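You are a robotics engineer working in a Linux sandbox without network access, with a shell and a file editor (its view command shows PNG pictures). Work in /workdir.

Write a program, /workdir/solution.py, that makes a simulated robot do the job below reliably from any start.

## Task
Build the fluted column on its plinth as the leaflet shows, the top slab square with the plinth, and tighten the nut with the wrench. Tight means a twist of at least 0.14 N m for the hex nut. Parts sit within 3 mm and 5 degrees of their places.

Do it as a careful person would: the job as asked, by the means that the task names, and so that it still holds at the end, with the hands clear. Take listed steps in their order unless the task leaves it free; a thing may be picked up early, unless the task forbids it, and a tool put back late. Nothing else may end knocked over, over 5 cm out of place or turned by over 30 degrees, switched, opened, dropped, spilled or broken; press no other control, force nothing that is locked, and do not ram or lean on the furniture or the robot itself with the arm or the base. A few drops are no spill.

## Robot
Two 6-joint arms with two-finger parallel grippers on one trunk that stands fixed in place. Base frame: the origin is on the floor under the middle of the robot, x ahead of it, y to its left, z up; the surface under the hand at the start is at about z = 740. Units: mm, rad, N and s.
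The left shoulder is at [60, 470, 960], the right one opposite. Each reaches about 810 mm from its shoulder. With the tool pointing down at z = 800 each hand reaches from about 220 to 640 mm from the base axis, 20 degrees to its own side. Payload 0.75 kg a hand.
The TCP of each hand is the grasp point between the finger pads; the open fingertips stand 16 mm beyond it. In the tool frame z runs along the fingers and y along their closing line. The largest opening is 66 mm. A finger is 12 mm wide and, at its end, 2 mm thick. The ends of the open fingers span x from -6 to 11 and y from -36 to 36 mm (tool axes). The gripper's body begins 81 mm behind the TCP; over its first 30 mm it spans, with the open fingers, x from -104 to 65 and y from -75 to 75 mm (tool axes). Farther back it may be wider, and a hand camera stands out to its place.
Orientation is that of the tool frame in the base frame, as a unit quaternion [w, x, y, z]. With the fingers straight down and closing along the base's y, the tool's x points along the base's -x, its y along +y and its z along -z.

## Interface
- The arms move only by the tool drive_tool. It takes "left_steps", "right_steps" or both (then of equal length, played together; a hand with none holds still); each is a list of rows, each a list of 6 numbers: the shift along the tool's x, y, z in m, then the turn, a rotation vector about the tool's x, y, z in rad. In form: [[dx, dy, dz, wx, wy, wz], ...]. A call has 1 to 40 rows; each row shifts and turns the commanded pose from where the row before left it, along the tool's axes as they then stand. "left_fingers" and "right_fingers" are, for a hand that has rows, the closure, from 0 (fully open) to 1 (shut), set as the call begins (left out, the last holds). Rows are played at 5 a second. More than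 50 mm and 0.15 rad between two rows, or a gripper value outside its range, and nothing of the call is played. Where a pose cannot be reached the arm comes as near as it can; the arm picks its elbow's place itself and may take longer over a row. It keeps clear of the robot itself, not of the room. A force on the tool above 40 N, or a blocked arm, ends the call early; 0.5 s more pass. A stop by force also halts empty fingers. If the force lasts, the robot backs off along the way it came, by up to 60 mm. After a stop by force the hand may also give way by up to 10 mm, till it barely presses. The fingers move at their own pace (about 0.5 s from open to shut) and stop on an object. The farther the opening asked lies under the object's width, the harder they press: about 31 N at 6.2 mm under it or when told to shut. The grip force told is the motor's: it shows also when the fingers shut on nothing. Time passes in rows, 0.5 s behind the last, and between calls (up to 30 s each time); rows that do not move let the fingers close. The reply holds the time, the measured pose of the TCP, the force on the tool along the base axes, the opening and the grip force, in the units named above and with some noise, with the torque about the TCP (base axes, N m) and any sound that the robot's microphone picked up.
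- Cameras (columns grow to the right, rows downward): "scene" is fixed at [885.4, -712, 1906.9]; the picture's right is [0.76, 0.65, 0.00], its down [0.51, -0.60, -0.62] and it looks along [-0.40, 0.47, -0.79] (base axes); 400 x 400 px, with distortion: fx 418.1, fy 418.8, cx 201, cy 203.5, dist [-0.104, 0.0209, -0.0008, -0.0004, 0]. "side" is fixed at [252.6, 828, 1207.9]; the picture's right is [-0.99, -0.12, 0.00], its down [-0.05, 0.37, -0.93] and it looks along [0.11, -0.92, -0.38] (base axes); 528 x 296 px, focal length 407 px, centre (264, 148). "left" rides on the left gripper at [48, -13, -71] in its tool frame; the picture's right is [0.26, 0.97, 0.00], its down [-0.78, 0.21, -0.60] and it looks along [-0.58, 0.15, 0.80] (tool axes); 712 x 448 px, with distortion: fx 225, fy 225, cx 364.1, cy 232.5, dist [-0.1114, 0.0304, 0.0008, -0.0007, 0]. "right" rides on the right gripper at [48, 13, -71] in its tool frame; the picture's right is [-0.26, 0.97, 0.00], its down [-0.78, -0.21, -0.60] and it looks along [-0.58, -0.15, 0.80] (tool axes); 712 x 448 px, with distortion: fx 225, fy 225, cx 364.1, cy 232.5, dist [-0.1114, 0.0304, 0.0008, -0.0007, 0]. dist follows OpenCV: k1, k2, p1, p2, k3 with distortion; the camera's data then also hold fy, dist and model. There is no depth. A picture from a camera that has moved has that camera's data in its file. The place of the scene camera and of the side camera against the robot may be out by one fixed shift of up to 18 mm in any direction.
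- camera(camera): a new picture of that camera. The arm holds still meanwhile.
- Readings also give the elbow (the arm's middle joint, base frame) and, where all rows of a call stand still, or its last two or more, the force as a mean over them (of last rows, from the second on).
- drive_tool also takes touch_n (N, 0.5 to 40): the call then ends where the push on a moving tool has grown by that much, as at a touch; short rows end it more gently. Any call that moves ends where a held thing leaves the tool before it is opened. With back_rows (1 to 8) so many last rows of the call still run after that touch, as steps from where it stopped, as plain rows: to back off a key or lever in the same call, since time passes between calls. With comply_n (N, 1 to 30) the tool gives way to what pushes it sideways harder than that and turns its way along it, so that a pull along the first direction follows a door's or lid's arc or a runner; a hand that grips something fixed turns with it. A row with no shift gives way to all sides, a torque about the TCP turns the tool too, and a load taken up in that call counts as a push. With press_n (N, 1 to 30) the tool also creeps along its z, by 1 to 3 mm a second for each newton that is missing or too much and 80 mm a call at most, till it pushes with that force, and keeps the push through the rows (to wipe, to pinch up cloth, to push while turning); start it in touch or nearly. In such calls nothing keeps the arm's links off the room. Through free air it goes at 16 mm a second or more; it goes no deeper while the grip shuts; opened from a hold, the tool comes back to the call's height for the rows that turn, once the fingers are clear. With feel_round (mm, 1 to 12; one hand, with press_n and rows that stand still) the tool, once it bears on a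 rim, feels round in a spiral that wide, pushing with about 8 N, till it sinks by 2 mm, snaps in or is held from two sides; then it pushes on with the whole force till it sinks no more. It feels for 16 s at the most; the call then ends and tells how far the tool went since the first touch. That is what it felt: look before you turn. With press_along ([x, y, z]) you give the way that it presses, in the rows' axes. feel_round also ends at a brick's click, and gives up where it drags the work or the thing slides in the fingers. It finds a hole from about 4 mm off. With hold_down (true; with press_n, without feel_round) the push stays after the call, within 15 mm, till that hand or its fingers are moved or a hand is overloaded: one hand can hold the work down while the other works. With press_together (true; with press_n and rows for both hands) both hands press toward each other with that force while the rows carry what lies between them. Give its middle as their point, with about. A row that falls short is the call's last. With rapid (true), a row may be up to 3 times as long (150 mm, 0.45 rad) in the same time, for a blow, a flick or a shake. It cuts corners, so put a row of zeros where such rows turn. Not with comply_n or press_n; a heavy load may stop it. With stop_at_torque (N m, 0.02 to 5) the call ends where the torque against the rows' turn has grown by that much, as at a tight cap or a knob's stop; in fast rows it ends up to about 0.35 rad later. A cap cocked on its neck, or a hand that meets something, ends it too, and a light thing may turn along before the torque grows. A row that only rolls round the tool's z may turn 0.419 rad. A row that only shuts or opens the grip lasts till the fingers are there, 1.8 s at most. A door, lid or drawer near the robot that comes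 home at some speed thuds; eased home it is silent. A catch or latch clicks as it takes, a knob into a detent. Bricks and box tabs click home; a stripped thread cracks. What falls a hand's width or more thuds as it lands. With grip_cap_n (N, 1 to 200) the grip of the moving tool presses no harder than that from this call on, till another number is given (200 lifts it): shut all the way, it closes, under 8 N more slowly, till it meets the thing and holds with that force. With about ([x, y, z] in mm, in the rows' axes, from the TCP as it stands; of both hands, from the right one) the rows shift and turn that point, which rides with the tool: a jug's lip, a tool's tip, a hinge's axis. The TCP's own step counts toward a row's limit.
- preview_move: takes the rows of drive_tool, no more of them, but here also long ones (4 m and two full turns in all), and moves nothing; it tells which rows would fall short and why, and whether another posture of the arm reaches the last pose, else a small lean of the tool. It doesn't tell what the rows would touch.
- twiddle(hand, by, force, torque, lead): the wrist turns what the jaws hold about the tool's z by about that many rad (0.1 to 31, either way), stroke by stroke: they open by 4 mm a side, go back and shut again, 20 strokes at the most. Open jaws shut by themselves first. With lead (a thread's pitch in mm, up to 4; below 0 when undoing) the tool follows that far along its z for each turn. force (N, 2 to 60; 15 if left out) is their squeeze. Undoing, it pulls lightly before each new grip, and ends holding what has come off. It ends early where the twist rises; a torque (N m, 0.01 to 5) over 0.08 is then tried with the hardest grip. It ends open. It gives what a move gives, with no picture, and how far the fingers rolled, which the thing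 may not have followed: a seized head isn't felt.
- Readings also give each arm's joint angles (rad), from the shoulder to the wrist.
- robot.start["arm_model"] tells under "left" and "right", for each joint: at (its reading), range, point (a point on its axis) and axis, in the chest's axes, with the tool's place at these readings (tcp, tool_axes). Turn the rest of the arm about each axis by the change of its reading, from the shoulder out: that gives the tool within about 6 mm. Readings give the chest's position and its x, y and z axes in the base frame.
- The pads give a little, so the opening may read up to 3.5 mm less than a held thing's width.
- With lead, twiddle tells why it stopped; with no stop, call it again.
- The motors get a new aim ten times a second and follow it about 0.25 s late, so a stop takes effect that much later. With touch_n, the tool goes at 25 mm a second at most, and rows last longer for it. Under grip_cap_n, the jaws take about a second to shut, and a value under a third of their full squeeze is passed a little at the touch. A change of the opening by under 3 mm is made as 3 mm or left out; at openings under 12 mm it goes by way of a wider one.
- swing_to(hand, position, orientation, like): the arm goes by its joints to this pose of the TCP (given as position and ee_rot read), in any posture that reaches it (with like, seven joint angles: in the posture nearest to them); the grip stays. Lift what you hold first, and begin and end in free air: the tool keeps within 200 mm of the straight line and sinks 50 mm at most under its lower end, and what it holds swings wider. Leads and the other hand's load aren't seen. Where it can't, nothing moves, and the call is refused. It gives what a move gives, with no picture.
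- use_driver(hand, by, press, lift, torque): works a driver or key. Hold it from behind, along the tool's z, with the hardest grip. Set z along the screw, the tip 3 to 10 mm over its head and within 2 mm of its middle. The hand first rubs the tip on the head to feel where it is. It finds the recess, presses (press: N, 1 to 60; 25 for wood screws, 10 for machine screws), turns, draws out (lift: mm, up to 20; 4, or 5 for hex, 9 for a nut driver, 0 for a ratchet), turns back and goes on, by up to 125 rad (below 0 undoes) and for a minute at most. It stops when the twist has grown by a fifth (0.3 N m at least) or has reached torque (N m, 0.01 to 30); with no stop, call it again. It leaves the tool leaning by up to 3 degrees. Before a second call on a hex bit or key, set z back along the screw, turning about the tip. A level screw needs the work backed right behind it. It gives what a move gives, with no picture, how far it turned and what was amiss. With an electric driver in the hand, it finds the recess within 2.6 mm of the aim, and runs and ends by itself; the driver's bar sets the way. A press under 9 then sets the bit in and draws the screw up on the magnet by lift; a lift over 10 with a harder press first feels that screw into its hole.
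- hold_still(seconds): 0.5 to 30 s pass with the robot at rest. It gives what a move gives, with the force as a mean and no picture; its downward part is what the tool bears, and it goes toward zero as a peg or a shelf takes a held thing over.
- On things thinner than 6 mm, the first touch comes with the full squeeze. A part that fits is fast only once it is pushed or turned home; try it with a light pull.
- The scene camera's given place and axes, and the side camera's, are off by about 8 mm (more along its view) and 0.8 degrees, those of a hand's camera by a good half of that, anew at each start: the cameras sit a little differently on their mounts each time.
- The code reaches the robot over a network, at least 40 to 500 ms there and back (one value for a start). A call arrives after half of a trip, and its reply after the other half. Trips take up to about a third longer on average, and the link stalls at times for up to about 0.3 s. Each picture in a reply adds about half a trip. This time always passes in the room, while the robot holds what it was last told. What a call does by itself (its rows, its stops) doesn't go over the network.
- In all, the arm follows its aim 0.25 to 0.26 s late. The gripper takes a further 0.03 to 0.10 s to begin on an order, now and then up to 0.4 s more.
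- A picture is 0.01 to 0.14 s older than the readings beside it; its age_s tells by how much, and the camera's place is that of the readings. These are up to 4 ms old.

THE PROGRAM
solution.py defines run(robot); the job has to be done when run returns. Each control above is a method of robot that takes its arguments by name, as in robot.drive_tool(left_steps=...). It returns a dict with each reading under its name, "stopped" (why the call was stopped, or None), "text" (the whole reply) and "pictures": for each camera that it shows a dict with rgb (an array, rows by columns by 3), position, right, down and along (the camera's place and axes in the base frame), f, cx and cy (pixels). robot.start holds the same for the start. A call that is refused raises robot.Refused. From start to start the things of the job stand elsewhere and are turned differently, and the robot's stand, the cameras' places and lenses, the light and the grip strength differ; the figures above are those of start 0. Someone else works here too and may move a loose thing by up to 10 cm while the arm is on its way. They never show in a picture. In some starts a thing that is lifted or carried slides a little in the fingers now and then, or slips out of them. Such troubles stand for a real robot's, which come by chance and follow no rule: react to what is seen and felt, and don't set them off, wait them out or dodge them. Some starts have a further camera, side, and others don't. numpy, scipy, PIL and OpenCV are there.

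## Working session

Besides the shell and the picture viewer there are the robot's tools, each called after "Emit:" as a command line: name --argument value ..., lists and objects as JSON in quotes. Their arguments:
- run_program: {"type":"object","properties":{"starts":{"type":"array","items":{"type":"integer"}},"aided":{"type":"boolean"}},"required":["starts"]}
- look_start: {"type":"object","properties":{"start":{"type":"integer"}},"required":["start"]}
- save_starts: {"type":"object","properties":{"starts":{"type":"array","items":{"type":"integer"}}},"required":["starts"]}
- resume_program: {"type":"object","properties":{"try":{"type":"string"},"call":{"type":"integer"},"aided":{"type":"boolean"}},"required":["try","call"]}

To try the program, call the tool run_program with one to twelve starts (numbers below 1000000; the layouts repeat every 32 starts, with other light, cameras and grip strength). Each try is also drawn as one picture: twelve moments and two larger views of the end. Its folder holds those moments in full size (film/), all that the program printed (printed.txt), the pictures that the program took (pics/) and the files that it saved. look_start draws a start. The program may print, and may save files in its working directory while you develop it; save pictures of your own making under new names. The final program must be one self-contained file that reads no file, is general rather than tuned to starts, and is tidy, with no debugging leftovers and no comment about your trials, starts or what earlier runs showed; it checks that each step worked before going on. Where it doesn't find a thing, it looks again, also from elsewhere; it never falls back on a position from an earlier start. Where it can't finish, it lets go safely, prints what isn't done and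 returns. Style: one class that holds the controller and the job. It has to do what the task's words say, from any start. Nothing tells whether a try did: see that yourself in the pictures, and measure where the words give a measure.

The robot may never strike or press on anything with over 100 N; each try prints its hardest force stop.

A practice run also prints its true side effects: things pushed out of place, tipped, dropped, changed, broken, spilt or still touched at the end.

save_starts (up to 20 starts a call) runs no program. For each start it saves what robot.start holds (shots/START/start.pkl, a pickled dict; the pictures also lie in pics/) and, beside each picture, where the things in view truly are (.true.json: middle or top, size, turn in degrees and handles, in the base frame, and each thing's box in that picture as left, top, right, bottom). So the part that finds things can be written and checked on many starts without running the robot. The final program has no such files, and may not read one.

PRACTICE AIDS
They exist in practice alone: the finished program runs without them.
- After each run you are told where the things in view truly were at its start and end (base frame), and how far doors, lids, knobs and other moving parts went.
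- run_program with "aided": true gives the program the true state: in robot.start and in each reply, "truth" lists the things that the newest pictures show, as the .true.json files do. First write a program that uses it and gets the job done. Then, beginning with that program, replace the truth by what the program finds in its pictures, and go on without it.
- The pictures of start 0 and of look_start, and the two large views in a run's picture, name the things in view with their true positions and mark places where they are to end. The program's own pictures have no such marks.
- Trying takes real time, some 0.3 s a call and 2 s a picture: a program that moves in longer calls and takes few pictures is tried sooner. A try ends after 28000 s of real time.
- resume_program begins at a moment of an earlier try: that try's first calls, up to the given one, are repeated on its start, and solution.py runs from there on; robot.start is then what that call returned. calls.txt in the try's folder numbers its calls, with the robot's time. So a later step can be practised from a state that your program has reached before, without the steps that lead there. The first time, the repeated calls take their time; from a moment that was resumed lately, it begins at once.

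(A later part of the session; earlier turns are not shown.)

```bash
cd /workdir && ls && wc -l src/*.py && cp -r src src_016a && cat x15.py && cat t81.py && cat t66.py
```

```text
E52.pkl
build.py
dev.py
devlog.py
e1.py
errfit.py
lg.sh
lib0.py
mock.py
o1.txt
o2.txt
pics
plan1.pkl
plan1.py
rep.py
runs
sfm.py
shots
solution.py
src
src_011
src_014
src_015a
src_015b
start0
t1.py
t10.py
t11.py
t12.py
t13.py
t14.py
t15.py
t16.py
t17.py
t18.py
t19.py
t2.py
t20.py
t21.py
t22.py
t23.py
t24.py
t25.py
t26.py
t27.py
t28.py
t29.py
t3.py
t30.py
t31.py
t32.py
t33.py
t34.py
t35.py
t36.py
t37.py
t38.py
t39.py
t4.py
t40.py
t41.py
t42.py
t43.py
t44.py
t45.py
t46.py
t47.py
t48.py
t49.py
t5.py
t50.py
t51.py
t52.py
t53.py
t54.py
t55.py
t56.py
t57.py
t58.py
t59.py
t6.py
t60.py
t61.py
t62.py
t63.py
t64.py
t65.py
t66.py
t67.py
t7.py
t70.py
t71.py
t72.py
t73.py
t74.py
t75.py
t76.py
t77.py
t78.py
t79.py
t8.py
t80.py
t81.py
t9.py
up.py
v
views6.pkl
wd.py
x10.py
x11.py
x12.py
x14.py
x15.py
x7.py
x8.py
x9.py
   304 src/10_geom.py
    39 src/15_hand.py
   203 src/20_plan.py
   211 src/25_mesh.py
   152 src/30_parts.py
   143 src/40_find.py
   403 src/50_ctrl.py
   151 src/55_stock.py
   308 src/60_carry.py
   252 src/70_job.py
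    85 src/80_run.py
  2251 total
OVER=(465,-110)

def overtighten(b):
    """goes on pulling to learn where the thread gives"""
    pull=ColumnBuilder.pull_spanner
    def more(b,hand,axis,start,stop):
        start=pull(b,hand,axis,start,stop)
        if b.tight:
            print('OVER from here');tool=inv(b.held[hand].in_hand);b.tight=False;b.over=True
            for k in range(30):
                if start-deg(5)<stop-0.01: return start
                b.swivel(hand,b.local@axis,tool,start,start-deg(5),step=deg(2),rest=2);start-=deg(5);b.turned+=deg(5)
                if b.twist_felt(hand)>1.0 or b.turned>deg(230): break
            b.tight=True
        return start
    ColumnBuilder.pull_spanner=more
def run(robot):
    r=Counted(robot);r.cap=1900;b=ColumnBuilder(r);b.G=np.eye(4);job_spies();print(os.getcwd())
    if any(abs(t['centre'][0]-OVER[0])+abs(t['centre'][1]-OVER[1])<2 for t in r.truth or [] if t['name']=='column plinth'): overtighten(b)
    guarded(b,b.build)
exec(open('t66.py').read().split("if __name__=='__main__':\n  ims")[0])
for n,(b,m) in zip(sys.argv[1:],ALL):
    p=b.loose(STRAP)[0]
    for stage in (0,1):
        if stage: stuck(b,m)
        ends=Record(grasps=STRAP.tugs);solids=b.standing([p]+b.loose(STAVE),sunk=4)
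        for h in SIDE:
            L=[(Station(h,ends,[shift(z=2)@T,T],solids,3.0)) for T in alike(STRAP,p.pose)]
            R=[(s.bound[k],s,k) for s in L for k in np.nonzero(np.isfinite(s.bound))[0]];ok=[x for x in R if np.isfinite(x[1].cost(x[2]))]
            print(n,stage,h,len(R),len(ok),[(ends.grasps[k].width,round(np.degrees(ends.grasps[k].lean)),round(s.cost(k),1)) for _,s,k in ok][:8])
            if not ok:
                for x in sorted(R,key=lambda x:x[0])[:3]: print('      ',ends.grasps[x[2]].width,round(np.degrees(ends.grasps[x[2]].lean)),why(*x[1:]))
exec(open('t65.py').read().split("if __name__=='__main__':\n  for n,(b,m)")[0])
import builtins
def plan_view(b,part,s=0.62):
    im=np.full((int(1300*s),int(750*s),3),255,np.uint8);px=lambda p:np.round(np.c_[(p[:,0]-50),(650-p[:,1])]*s).astype(np.int32)
    cv2.fillConvexPoly(im,cv2.convexHull(px(at_height(place_of(np.argwhere(b.survey.inland>0)),0))),(225,240,235))
    for h in SIDE:
        for r in (600,700,750,800): cv2.circle(im,tuple(map(int,px(SHOULDER[h][None])[0])),int(r*s),(200,200,255) if h=='left' else (255,200,200),1)
    for p in b.fixtures+b.parts:
        cv2.polylines(im,[cv2.convexHull(px(apply(p.pose,p.kind.mesh.points)))],True,(255,0,0) if p is part else (0,0,0),1)
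        if p.kind is STAVE: a=px(apply(p.pose,[[0,0,0],[20,0,0]] if p.pose[2,2]>.7 else [[0,0,162],[0,0,182]]));cv2.line(im,tuple(map(int,a[0])),tuple(map(int,a[1])),(0,150,0),1)
    return im
def stuck(b,m):
    rig(b,m);br=b.bring;last={}
    def bring(p,w): last['p'],last['w']=p,w;return br(p,w)
    b.bring=bring
    try:
        for k in range(25):
            if b.steps_left(): b.advance()
    except Trouble as e: return last['p'],last['w']
    return None,None
if __name__=='__main__':
  ims=[]
  for n,(b,m) in zip(sys.argv[1:],ALL):
    p,w=stuck(b,m);im=plan_view(b,p);cv2.putText(im,n,(5,20),0,.7,(0,0,0),2);ims.append(im)
    if p is None: continue
    print(n,p.kind.name,'at',p.pose[:3,3].round(),'x',p.pose[:3,0],'z',p.pose[:3,2],'dist',[int(np.linalg.norm((p.pose[:3,3]-SHOULDER[h])[:2])) for h in SIDE])
    for nm,S in (('take',b.takes(p)),('put',b.puts(p,w))):
        for h in SIDE:
            L=[(s.bound[k],s,k) for s in S if s.hand==h for k in np.nonzero(np.isfinite(s.bound))[0]];ok=[x for x in L if np.isfinite(x[1].cost(x[2]))]
            print('   ',nm,h,'reach',len(L),'free',len(ok),sorted({(p.kind.grasps[k].width,round(np.degrees(p.kind.grasps[k].lean))) for _,s,k in ok})[:12],why(*min(L,key=lambda x:x[0])[1:]) if L and not ok else '')
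  show(grid(ims,4))
```

```bash
cd /workdir && cat src/60_carry.py
```

```text
    # ------------------------------------------------------------ planning a carry

    def loose(self, kind=None):
        return [part for part in self.parts if (kind is None or part.kind is kind) and part.fitted is None]

    def column(self):
        return [part for part in self.parts if part.fitted is not None]

    def whim(self, kind):
        """Random extra costs for a kind's grasps, so that what went wrong is tried in another way."""
        return self.rng.uniform(0, min(self.setbacks, 3), len(kind.grasps)) + self.rng.uniform(0, min(self.setbacks, 3))

    def takes(self, part, ignoring=(), besides=()):
        """Stations for taking a part from where it lies; a ring that hangs on the tenons has to rise farther."""
        lift = LIFT * (2 if part.kind in TOP_RINGS and self.off_axis(part.pose) < 20 else 1)
        solids = self.standing([part, *ignoring], sunk=4) + moved(part.kind.solids, part.pose) + list(besides)
        return [Station(hand, part.kind, [shift(z=lift) @ pose, pose], solids, TAKE_PLAY, self.whim(part.kind))
                for hand in SIDE for pose in alike(part.kind, part.pose)]

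    def column_to_come(self, kind):
        """The solids of the column as it may stand by the time that a part of this kind is due."""
        return moved([SHAFT] + [CAPITAL] * (kind is not STAVE), self.plinth.pose)

    def hemmed_in_later(self, part):
        """Whether a part will be much harder to reach once the column stands."""
        own = np.array([hold.cost for hold in part.kind.grasps])
        now, later = (min(*[(costs + own).min() for costs in cheapest(self.takes(part, self.loose(), besides), len(own)).values()], 20)
                      for besides in ([], self.column_to_come(part.kind)))
        return later > max(now + 3.5, 8) and self.off_axis(part.pose) > 65

    def puts(self, part, ways, ignoring=()):
        """Stations for bringing a part along one of these ways, each a list of its poses and an extra cost."""
        solids, balls = self.standing([part, *ignoring], sunk=4), part.kind.balls
        loose = [s for other in self.loose() if other not in (part, *ignoring) for s in moved(other.kind.solids, other.pose)]
        return [Station(hand, part.kind, way, solids, PUT_PLAY, extra) for way, extra in ways for hand in SIDE
                if clearances(apply(way[1], balls[:, :3]), balls[:, 3], loose, 9).min() > 4]

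    def free_spots(self, part, stance, away):
        """Poses of a part in this stance on bare places, at least that far from the plinth, each with a cost for being cramped or near the edge."""
        mesh, spots, solids = part.kind.mesh, at_height(SPOTS, self.table), self.standing([part])[1:]
        stance = shift(*-apply(stance, mesh.middle)[:2]) @ stance
        radius = np.linalg.norm(apply(stance, mesh.points)[:, :2], axis=1).max()
        room = np.minimum(clearances(spots + 6 * UP, radius, solids, 90), 0.6 * clearances(spots + 120 * UP, radius, solids, 150))
        margin, height = self.survey.margin(spots), apply(stance, mesh.points)[:, 2].max()
        keep = (room > 22) & (np.linalg.norm(spots - self.plinth.pose[:3, 3], axis=1) > away) & (margin > radius + 20)
        return [(shift(*spot) @ rot_z(yaw) @ stance, cost) for spot, cost in zip(spots[keep], 60 / room[keep] + height / margin[keep])
                for yaw in deg(np.arange(0, 360 / part.kind.turns, 30))]

    def stops(self, part, stance, away, ignoring):
        """For each free spot its cost, and the stations for setting a part down there and for taking it up again."""
        kind = part.kind
        solids = self.standing([part, *ignoring], sunk=4) + self.column_to_come(kind)
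        return [(cramped, [Station(hand, kind, [shift(z=LIFT) @ pose] * 2 + [pose], solids + moved(kind.solids, rest), TAKE_PLAY)
                           for hand in SIDE for pose in alike(kind, rest)])
                for rest, cramped in self.free_spots(part, stance, away)]

    def staged(self, part, takes, puts=None, away=140, ignoring=(), stance=np.eye(4)):
        """The cheapest carry to a bare place, from which another grasp leads on to one of the puts."""
        own = np.array([hold.cost for hold in part.kind.grasps])
        ends = [cheapest(stations, len(own)) for stations in (takes, puts) if stations is not None]
        if not all(np.isfinite(list(end.values())).any() for end in ends):
            return None
        options = [(sum(min((stop.bound + end[stop.hand] + own).min() for stop in stops) for end in ends) + cramped, cramped, stops)
                   for cramped, stops in self.stops(part, stance, away, ignoring)]
        best = None
        for bound, cramped, stops in sorted(options, key=lambda option: option[0])[:60]:
            if bound + 0.7 >= (best.cost if best else np.inf):
                break
            legs = [best_carry(takes, stops, 60)] + ([best_carry(stops, puts, 60)] if puts else [])
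            if all(legs) and sum(leg.cost for leg in legs) + cramped < (best.cost if best else np.inf):
                best = legs[0]
                best.cost, best.staged = sum(leg.cost for leg in legs) + cramped, True
        return best

    def relaid(self, part, takes, ignoring):
        """The carry that lays a lying stave down again in such a way that it can be stood up from there."""
        upright = [stop for cramped, stops in self.stops(part, np.eye(4), 140, ignoring)[::7] for stop in stops]
        return self.staged(part, takes, upright, 140, ignoring, levelled(STAVE.mesh, part.pose, 0))

    def route(self, part, ways, ignoring=(), regrip=1.5):
        """The next carry that gets a part onto one of these ways, or nearer to that; None if there is none.

        Without ways, the part is to go to a bare place."""
        takes = self.takes(part, ignoring)
        puts = self.puts(part, ways, ignoring) if ways else None
        direct = best_carry(takes, puts or [])
        if puts == [] or (direct and direct.cost < AWKWARD + regrip):
            return direct
        staged = self.staged(part, takes, puts, 140 if ways else 240, ignoring)
        if not direct and part.kind is STAVE and part.pose[2, 2] < 0.7 and (not staged or staged.cost > 3 * AWKWARD + regrip):
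            return self.relaid(part, takes, ignoring) or staged
        return staged if staged and (not direct or staged.cost + regrip < direct.cost) else direct

    def burdens(self, part):
        """The loose parts that lie on this one."""
        raised = [s for z in range(6, 25, 4) for s in moved(part.kind.solids, shift(z=z) @ part.pose)]
        return [other for other in self.loose()
                if other is not part and clearances(apply(other.pose, other.kind.balls[:, :3]), 0.0, raised, 3).min() < 2.5
                and apply(other.pose, other.kind.mesh.middle)[2] > apply(part.pose, part.kind.mesh.middle)[2] - 3]

    def in_the_way(self, part, ways):
        """The loose parts that have to go before this one can be carried; none if that would not help."""
        ends = np.array([part.pose[:3, 3]] + [way[-1][:3, 3] for way, _ in ways[:1]])
        near = sorted((other for other in self.loose() if other is not part),
                      key=lambda other: np.linalg.norm(ends - other.pose[:3, 3] - other.kind.height / 2 * UP, axis=1).min() - other.kind.height)[:5]
        groups = itertools.chain(*(itertools.combinations(near, count) for count in (1, 2)), [near])
        if self.route(part, ways, near, regrip=np.inf):
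            return next((group for group in groups if self.route(part, ways, group, regrip=np.inf)), near)
        return []

    # ------------------------------------------------------------ carrying

    def sight(self, view):
        """How far the column so far seems moved in this picture, by what is left of the arm's errors."""
        column = [(part.kind.mesh, part.pose) for part in self.column()]
        others = [(part.kind.mesh, view.tools[hand] @ part.in_hand) for hand, part in self.held.items() if part]
        others += [(part.kind.mesh, part.pose) for part in self.loose() if part.in_hand is None]
        pivot = self.on_plinth(np.clip(view.eye[2] - TABLE - 100, 0, ROD_TOP))
        fit = fit_pose(joined(column, pivot), pivot, [view], [1.5, 1.5, 1.0, 0.002, 0.002, 0.003], (7, 4, 2.5), others)
        return fit.pose @ inv(pivot) if fit.score > 0.3 and fit.count > 40 else np.eye(4)

    def check(self, part, views, slack, depth):
        """Fits a part's pose to close pictures, which have to show it within about so many mm across and in height."""
        mesh = part.kind.mesh
        across = np.linalg.norm(((mesh.points - mesh.middle) @ part.pose[:2, :3].T), axis=1).max()
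        fit = fit_on_level(mesh, part.pose, views, slack, depth, 0.001 if is_level(part.pose) else 1.5 / mesh.radius,
                           0.02 + 0.6 * slack / across, (10, 5, 3), self.blockers([part]))
        if fit.score < SEEN:
            raise Trouble(f"the {part.kind.name} is not where it was expected")
        part.pose = fit.pose @ (rot_z(heading(inv(fit.pose) @ part.pose)) if part.kind.turns == ROUND else np.eye(4))
        return fit

    def take(self, part, carry):
        """Picks the part up, after two close looks at it."""
        hand, hold = carry.hand, carry.grasp
        self.park(OTHER[hand])
        self.fingers(hand, hold.width + 2 * carry.play)
        part.pose = carry.start
        self.travel(hand, inverse(hand, part.pose @ hold.tool @ shift(z=-BACK_OFF)))
        views = [self.picture(hand)]
        self.check(part, views, 2.0, 0.7)
        self.slide(hand, part.pose @ hold.tool @ shift(z=-18), rest=2)
        views.append(self.picture(hand))
        self.check(part, views, 1.2, 1.5)
        T = part.pose @ hold.tool
        self.slide(hand, T, speed=4, rest=1)
        self.settle(hand, T, shift(*TIP), [1.2, 0.9, 0.9, 1.5, 2, 1.5], tries=4, learn=False)
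        self.fingers(hand, 0, rest=2)
        if not (hold.width - 4.5 if carry.lift > 10 else 4) < self.width(hand) < hold.width + 4:
            raise Trouble(f"the {part.kind.name} is not between the fingers")
        part.in_hand = inv(self.tool(hand)) @ part.pose
        part.in_hand[1, 3] -= apply(part.in_hand @ hold.tool, TIP)[1]
        part.fitted, self.held[hand] = None, part
        if part.kind is SPANNER and self.spanner_home is None:
            self.spanner_home = part.pose
        self.withdraw(hand, shift(z=carry.lift) @ self.tool(hand))

    def gauge(self, hand, within=0.8):
        """Finds how the load sits in the fingers; the other hand looks too if it has slid and the own camera leaves doubt."""
        part, views = self.held[hand], [self.picture(hand)]
        mesh, expected, others = part.kind.mesh, part.in_hand, self.blockers()
        pivot = inv(expected) @ shift(*TIP)
        loosely = spread_about(pivot, [1.5, 0.7, 2.0, 0.06, 0.06, 0.06])
        slid = [expected @ pivot @ twist_pose(step * sign) @ inv(pivot) for step in np.diag([0, 0, 5, 0.15, 0.15, 0.15])[2:] for sign in (-1, 1)]
        firm = fit_pose(mesh, expected, views, spread_about(pivot, [0.6, 0.5, 0.6, 0.025, 0.004, 0.025]), (8, 4, 3), others, carrier=hand)
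        fit = best_fit(mesh, [expected] + slid, views, loosely, others, hand)
        fit = firm if firm.score > max(0.45, fit.score - 0.03) else fit
        part.in_hand = fit.pose
        self.local = self.sight(views[0])
        for attempt in range(2):
            if fit is firm or (fit.score > 0.45 and fit.doubt[:2].max() < within):
                break
            view = self.look_at(OTHER[hand], apply(self.tool(hand) @ fit.pose, mesh.middle * 0.5), 130 + mesh.radius / 2,
                                unlike=[view.eye for view in views])
            if view:
                view.move(self.local @ inv(self.sight(view)))
                views.append(view)
                fit = best_fit(mesh, [fit.pose, expected] + slid, views, loosely, others, hand)
                part.in_hand = fit.pose
        if fit.score < 0.3:
            part.in_hand = expected
            raise Trouble(f"the {part.kind.name} is not to be seen in the hand")
        if part.kind.turns == ROUND:
            part.in_hand = part.in_hand @ rot_z(heading(inv(part.in_hand) @ expected))
        return fit

    def guide(self, hand, poses, allowed, speed=5.0, tries=10, touching=False):
        """Brings the load straight through these poses; returns what is still amiss at the last, in its own axes."""
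        part = self.held[hand]
        way = [self.local @ pose @ inv(part.in_hand) for pose in poses]
        self.slide(hand, *way, speed=speed, rest=1, learn=not touching)
        return self.settle(hand, way[-1], part.in_hand, allowed, tries, learn=not touching)

    def load_pose(self, hand):
        return inv(self.local) @ self.tool(hand) @ self.held[hand].in_hand

    def convey(self, hand, way):
        """Takes the load to the second pose of its way and finds how it sits in the hand."""
        tool = inv(self.held[hand].in_hand)
        self.travel(hand, inverse(hand, way[0] @ tool))
        if gap(*way[:2])[0] > 1:
            self.slide(hand, way[1] @ tool, speed=14, rest=2)
        self.gauge(hand)

    def release(self, hand, resting, play=PUT_PLAY + 1):
        part = self.held[hand]
        part.pose, part.in_hand, self.held[hand] = resting, None, None
        self.trail[hand] = [self.tool(hand) @ shift(z=-BACK_OFF)]
        self.fingers(hand, self.width(hand) + 2 * play, rest=3)
        self.withdraw(hand, rest=2)

    def let_go(self, hand, resting, mishaps=()):
        """Opens the fingers a little, backs them off the load, and finds where it has come to rest: as meant, or near a mishap."""
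        part, released = self.held[hand], self.load_pose(hand)
        self.release(hand, resting)
        view = self.picture(hand)
        view.move(inv(self.sight(view)))
        starts = [between(resting, released, share) for share in np.linspace(0, 1, int(gap(resting, released)[0] / 6) + 2)]
        fit = best_fit(part.kind.mesh, starts + list(mishaps), [view], [1.2, 1.2, 1.5, 0.02, 0.02, 0.04], self.blockers([part]))
        if fit.score < SEEN:
            raise Trouble(f"the {part.kind.name} did not stay where it was put")
        part.pose = fit.pose

    def lower(self, hand, resting):
        self.local = np.eye(4)
        self.guide(hand, [shift(z=6) @ resting], [3, 3, 1.5, 0.5, 0.5, 3], tries=5)
        self.guide(hand, [resting], [3, 3, 1.2, 0.8, 0.8, 3], speed=2, tries=0, touching=True)
        self.let_go(hand, resting)

    def set_down(self, hand, way):
        self.convey(hand, way)
        self.lower(hand, way[-1])

    def unload(self, hand):
        """Sets the load down in the grasp that it has: the spanner where it was first found, else on a bare place if there is one."""
        part = self.held[hand]
        as_held = Record(grasps=[Record(tool=inv(part.in_hand), width=self.width(hand))])
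        places = self.free_spots(part, np.eye(4), 140) + self.free_spots(part, levelled(part.kind.mesh, part.pose, 0), 140)
        solids = self.standing(sunk=4)
        stations = [Station(hand, as_held, [shift(z=LIFT) @ pose] * 2 + [pose], solids, PUT_PLAY, extra)
                    for pose, extra in places + [(self.spanner_home, -20) if part.kind is SPANNER else (part.pose, 20)]]
        for station in sorted(stations, key=lambda station: station.bound[0])[:80]:
            if np.isfinite(station.bound[0]) and np.isfinite(station.cost(0)):
                self.travel(hand, inverse(hand, station.way[0] @ inv(part.in_hand)))
                with suppress(Trouble):
                    self.gauge(hand)
                return self.lower(hand, station.way[-1])
        raise Trouble(f"there is no place to set the {part.kind.name} down")

    def set_aside(self, group):
        """Carries one of these parts to a bare place; False if none of them can be carried."""
        for part in group:
            carry = None if self.burdens(part) else self.route(part, [])
            if carry:
                self.take(part, carry)
                self.set_down(carry.hand, carry.way)
                return True
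        return False

    def tug_clear(self, part):
        """Drags a part that is hemmed in, by whatever of it the fingers can reach, to where there is more room."""
        ends, balls = Record(grasps=getattr(part.kind, "tugs", [])), part.kind.balls
        solids, lowest = self.standing([part], sunk=4), apply(part.pose, part.kind.mesh.points)[:, 2].min()
        around = [s for s in self.standing([part]) if s.pose[2, 3] + np.abs(s.pose[2, :3]) @ s.half > lowest + 3.5]
        drags, carries = [], []
        for step, length in itertools.product(at_height(circle(1, 16), 0), (25, 50, 90)):
            way = [shift(*step * length * share) for share in np.linspace(0, 1, 6)]
            room = np.array([clearances(apply(T @ part.pose, balls[:, :3]), balls[:, 3], around, 60).min() for T in way])
            middle = apply(way[-1] @ part.pose, part.kind.mesh.middle)
            if room.min() > min(room[0], 5) - 0.5 and room[-1] > 18 and self.survey.margin(middle) > part.kind.mesh.radius:
                far = min(np.linalg.norm((middle - shoulder)[:2]) for shoulder in SHOULDER.values())
                drags.append((way, 60 / room[-1] + 300 / max(clearances(middle + 120 * UP, 0.0, around, 110), 1) + length / 50
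                              + max(far - 550, 0) / 15))
        for pose in alike(part.kind, part.pose) if ends.grasps else []:
            carries.append(best_carry([Station(hand, ends, [shift(z=2) @ pose, pose], solids, 3.0, self.whim(ends)) for hand in SIDE],
                                      [Station(hand, ends, [T @ pose for T in way], solids, 3.0, cost)
                                       for way, cost in drags for hand in SIDE]))
        carry = min(filter(None, carries), key=lambda carry: carry.cost, default=None)
        if not carry:
            raise Trouble(f"there is no way to carry the {part.kind.name}")
        self.take(part, carry)
        self.local = np.eye(4)
        self.slide(carry.hand, shift(*(carry.way[-1] - carry.start)[:3, 3]) @ self.tool(carry.hand), speed=5, learn=False)
        resting, tip = shift(z=-carry.lift) @ self.load_pose(carry.hand), shift(*apply(self.tool(carry.hand), TIP))
        self.let_go(carry.hand, resting, [tip @ rot_z(turn) @ inv(tip) @ resting for turn in deg([-40, -27, -13, 13, 27, 40])])

    def bring(self, part, ways):
        """Fetches a part onto one of these ways, or else to a bare place; clears the way or changes the grasp where need be."""
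        regrip = 1.5
        for attempt in range(7):
            if part.kind is NUT:
                self.inspect_nut(part)
            burdens = self.burdens(part)
            carry = None if burdens else self.route(part, ways, regrip=regrip)
            if not carry:
                if not self.set_aside(burdens or self.in_the_way(part, ways)):
                    self.tug_clear(burdens[0] if burdens else part)
                continue
            self.take(part, carry)
            if not carry.staged:
                self.convey(carry.hand, carry.way)
                return carry
            self.set_down(carry.hand, carry.way)
            if not ways:
                return carry
            regrip += 5
        raise Trouble(f"the {part.kind.name} could not be fetched")
```

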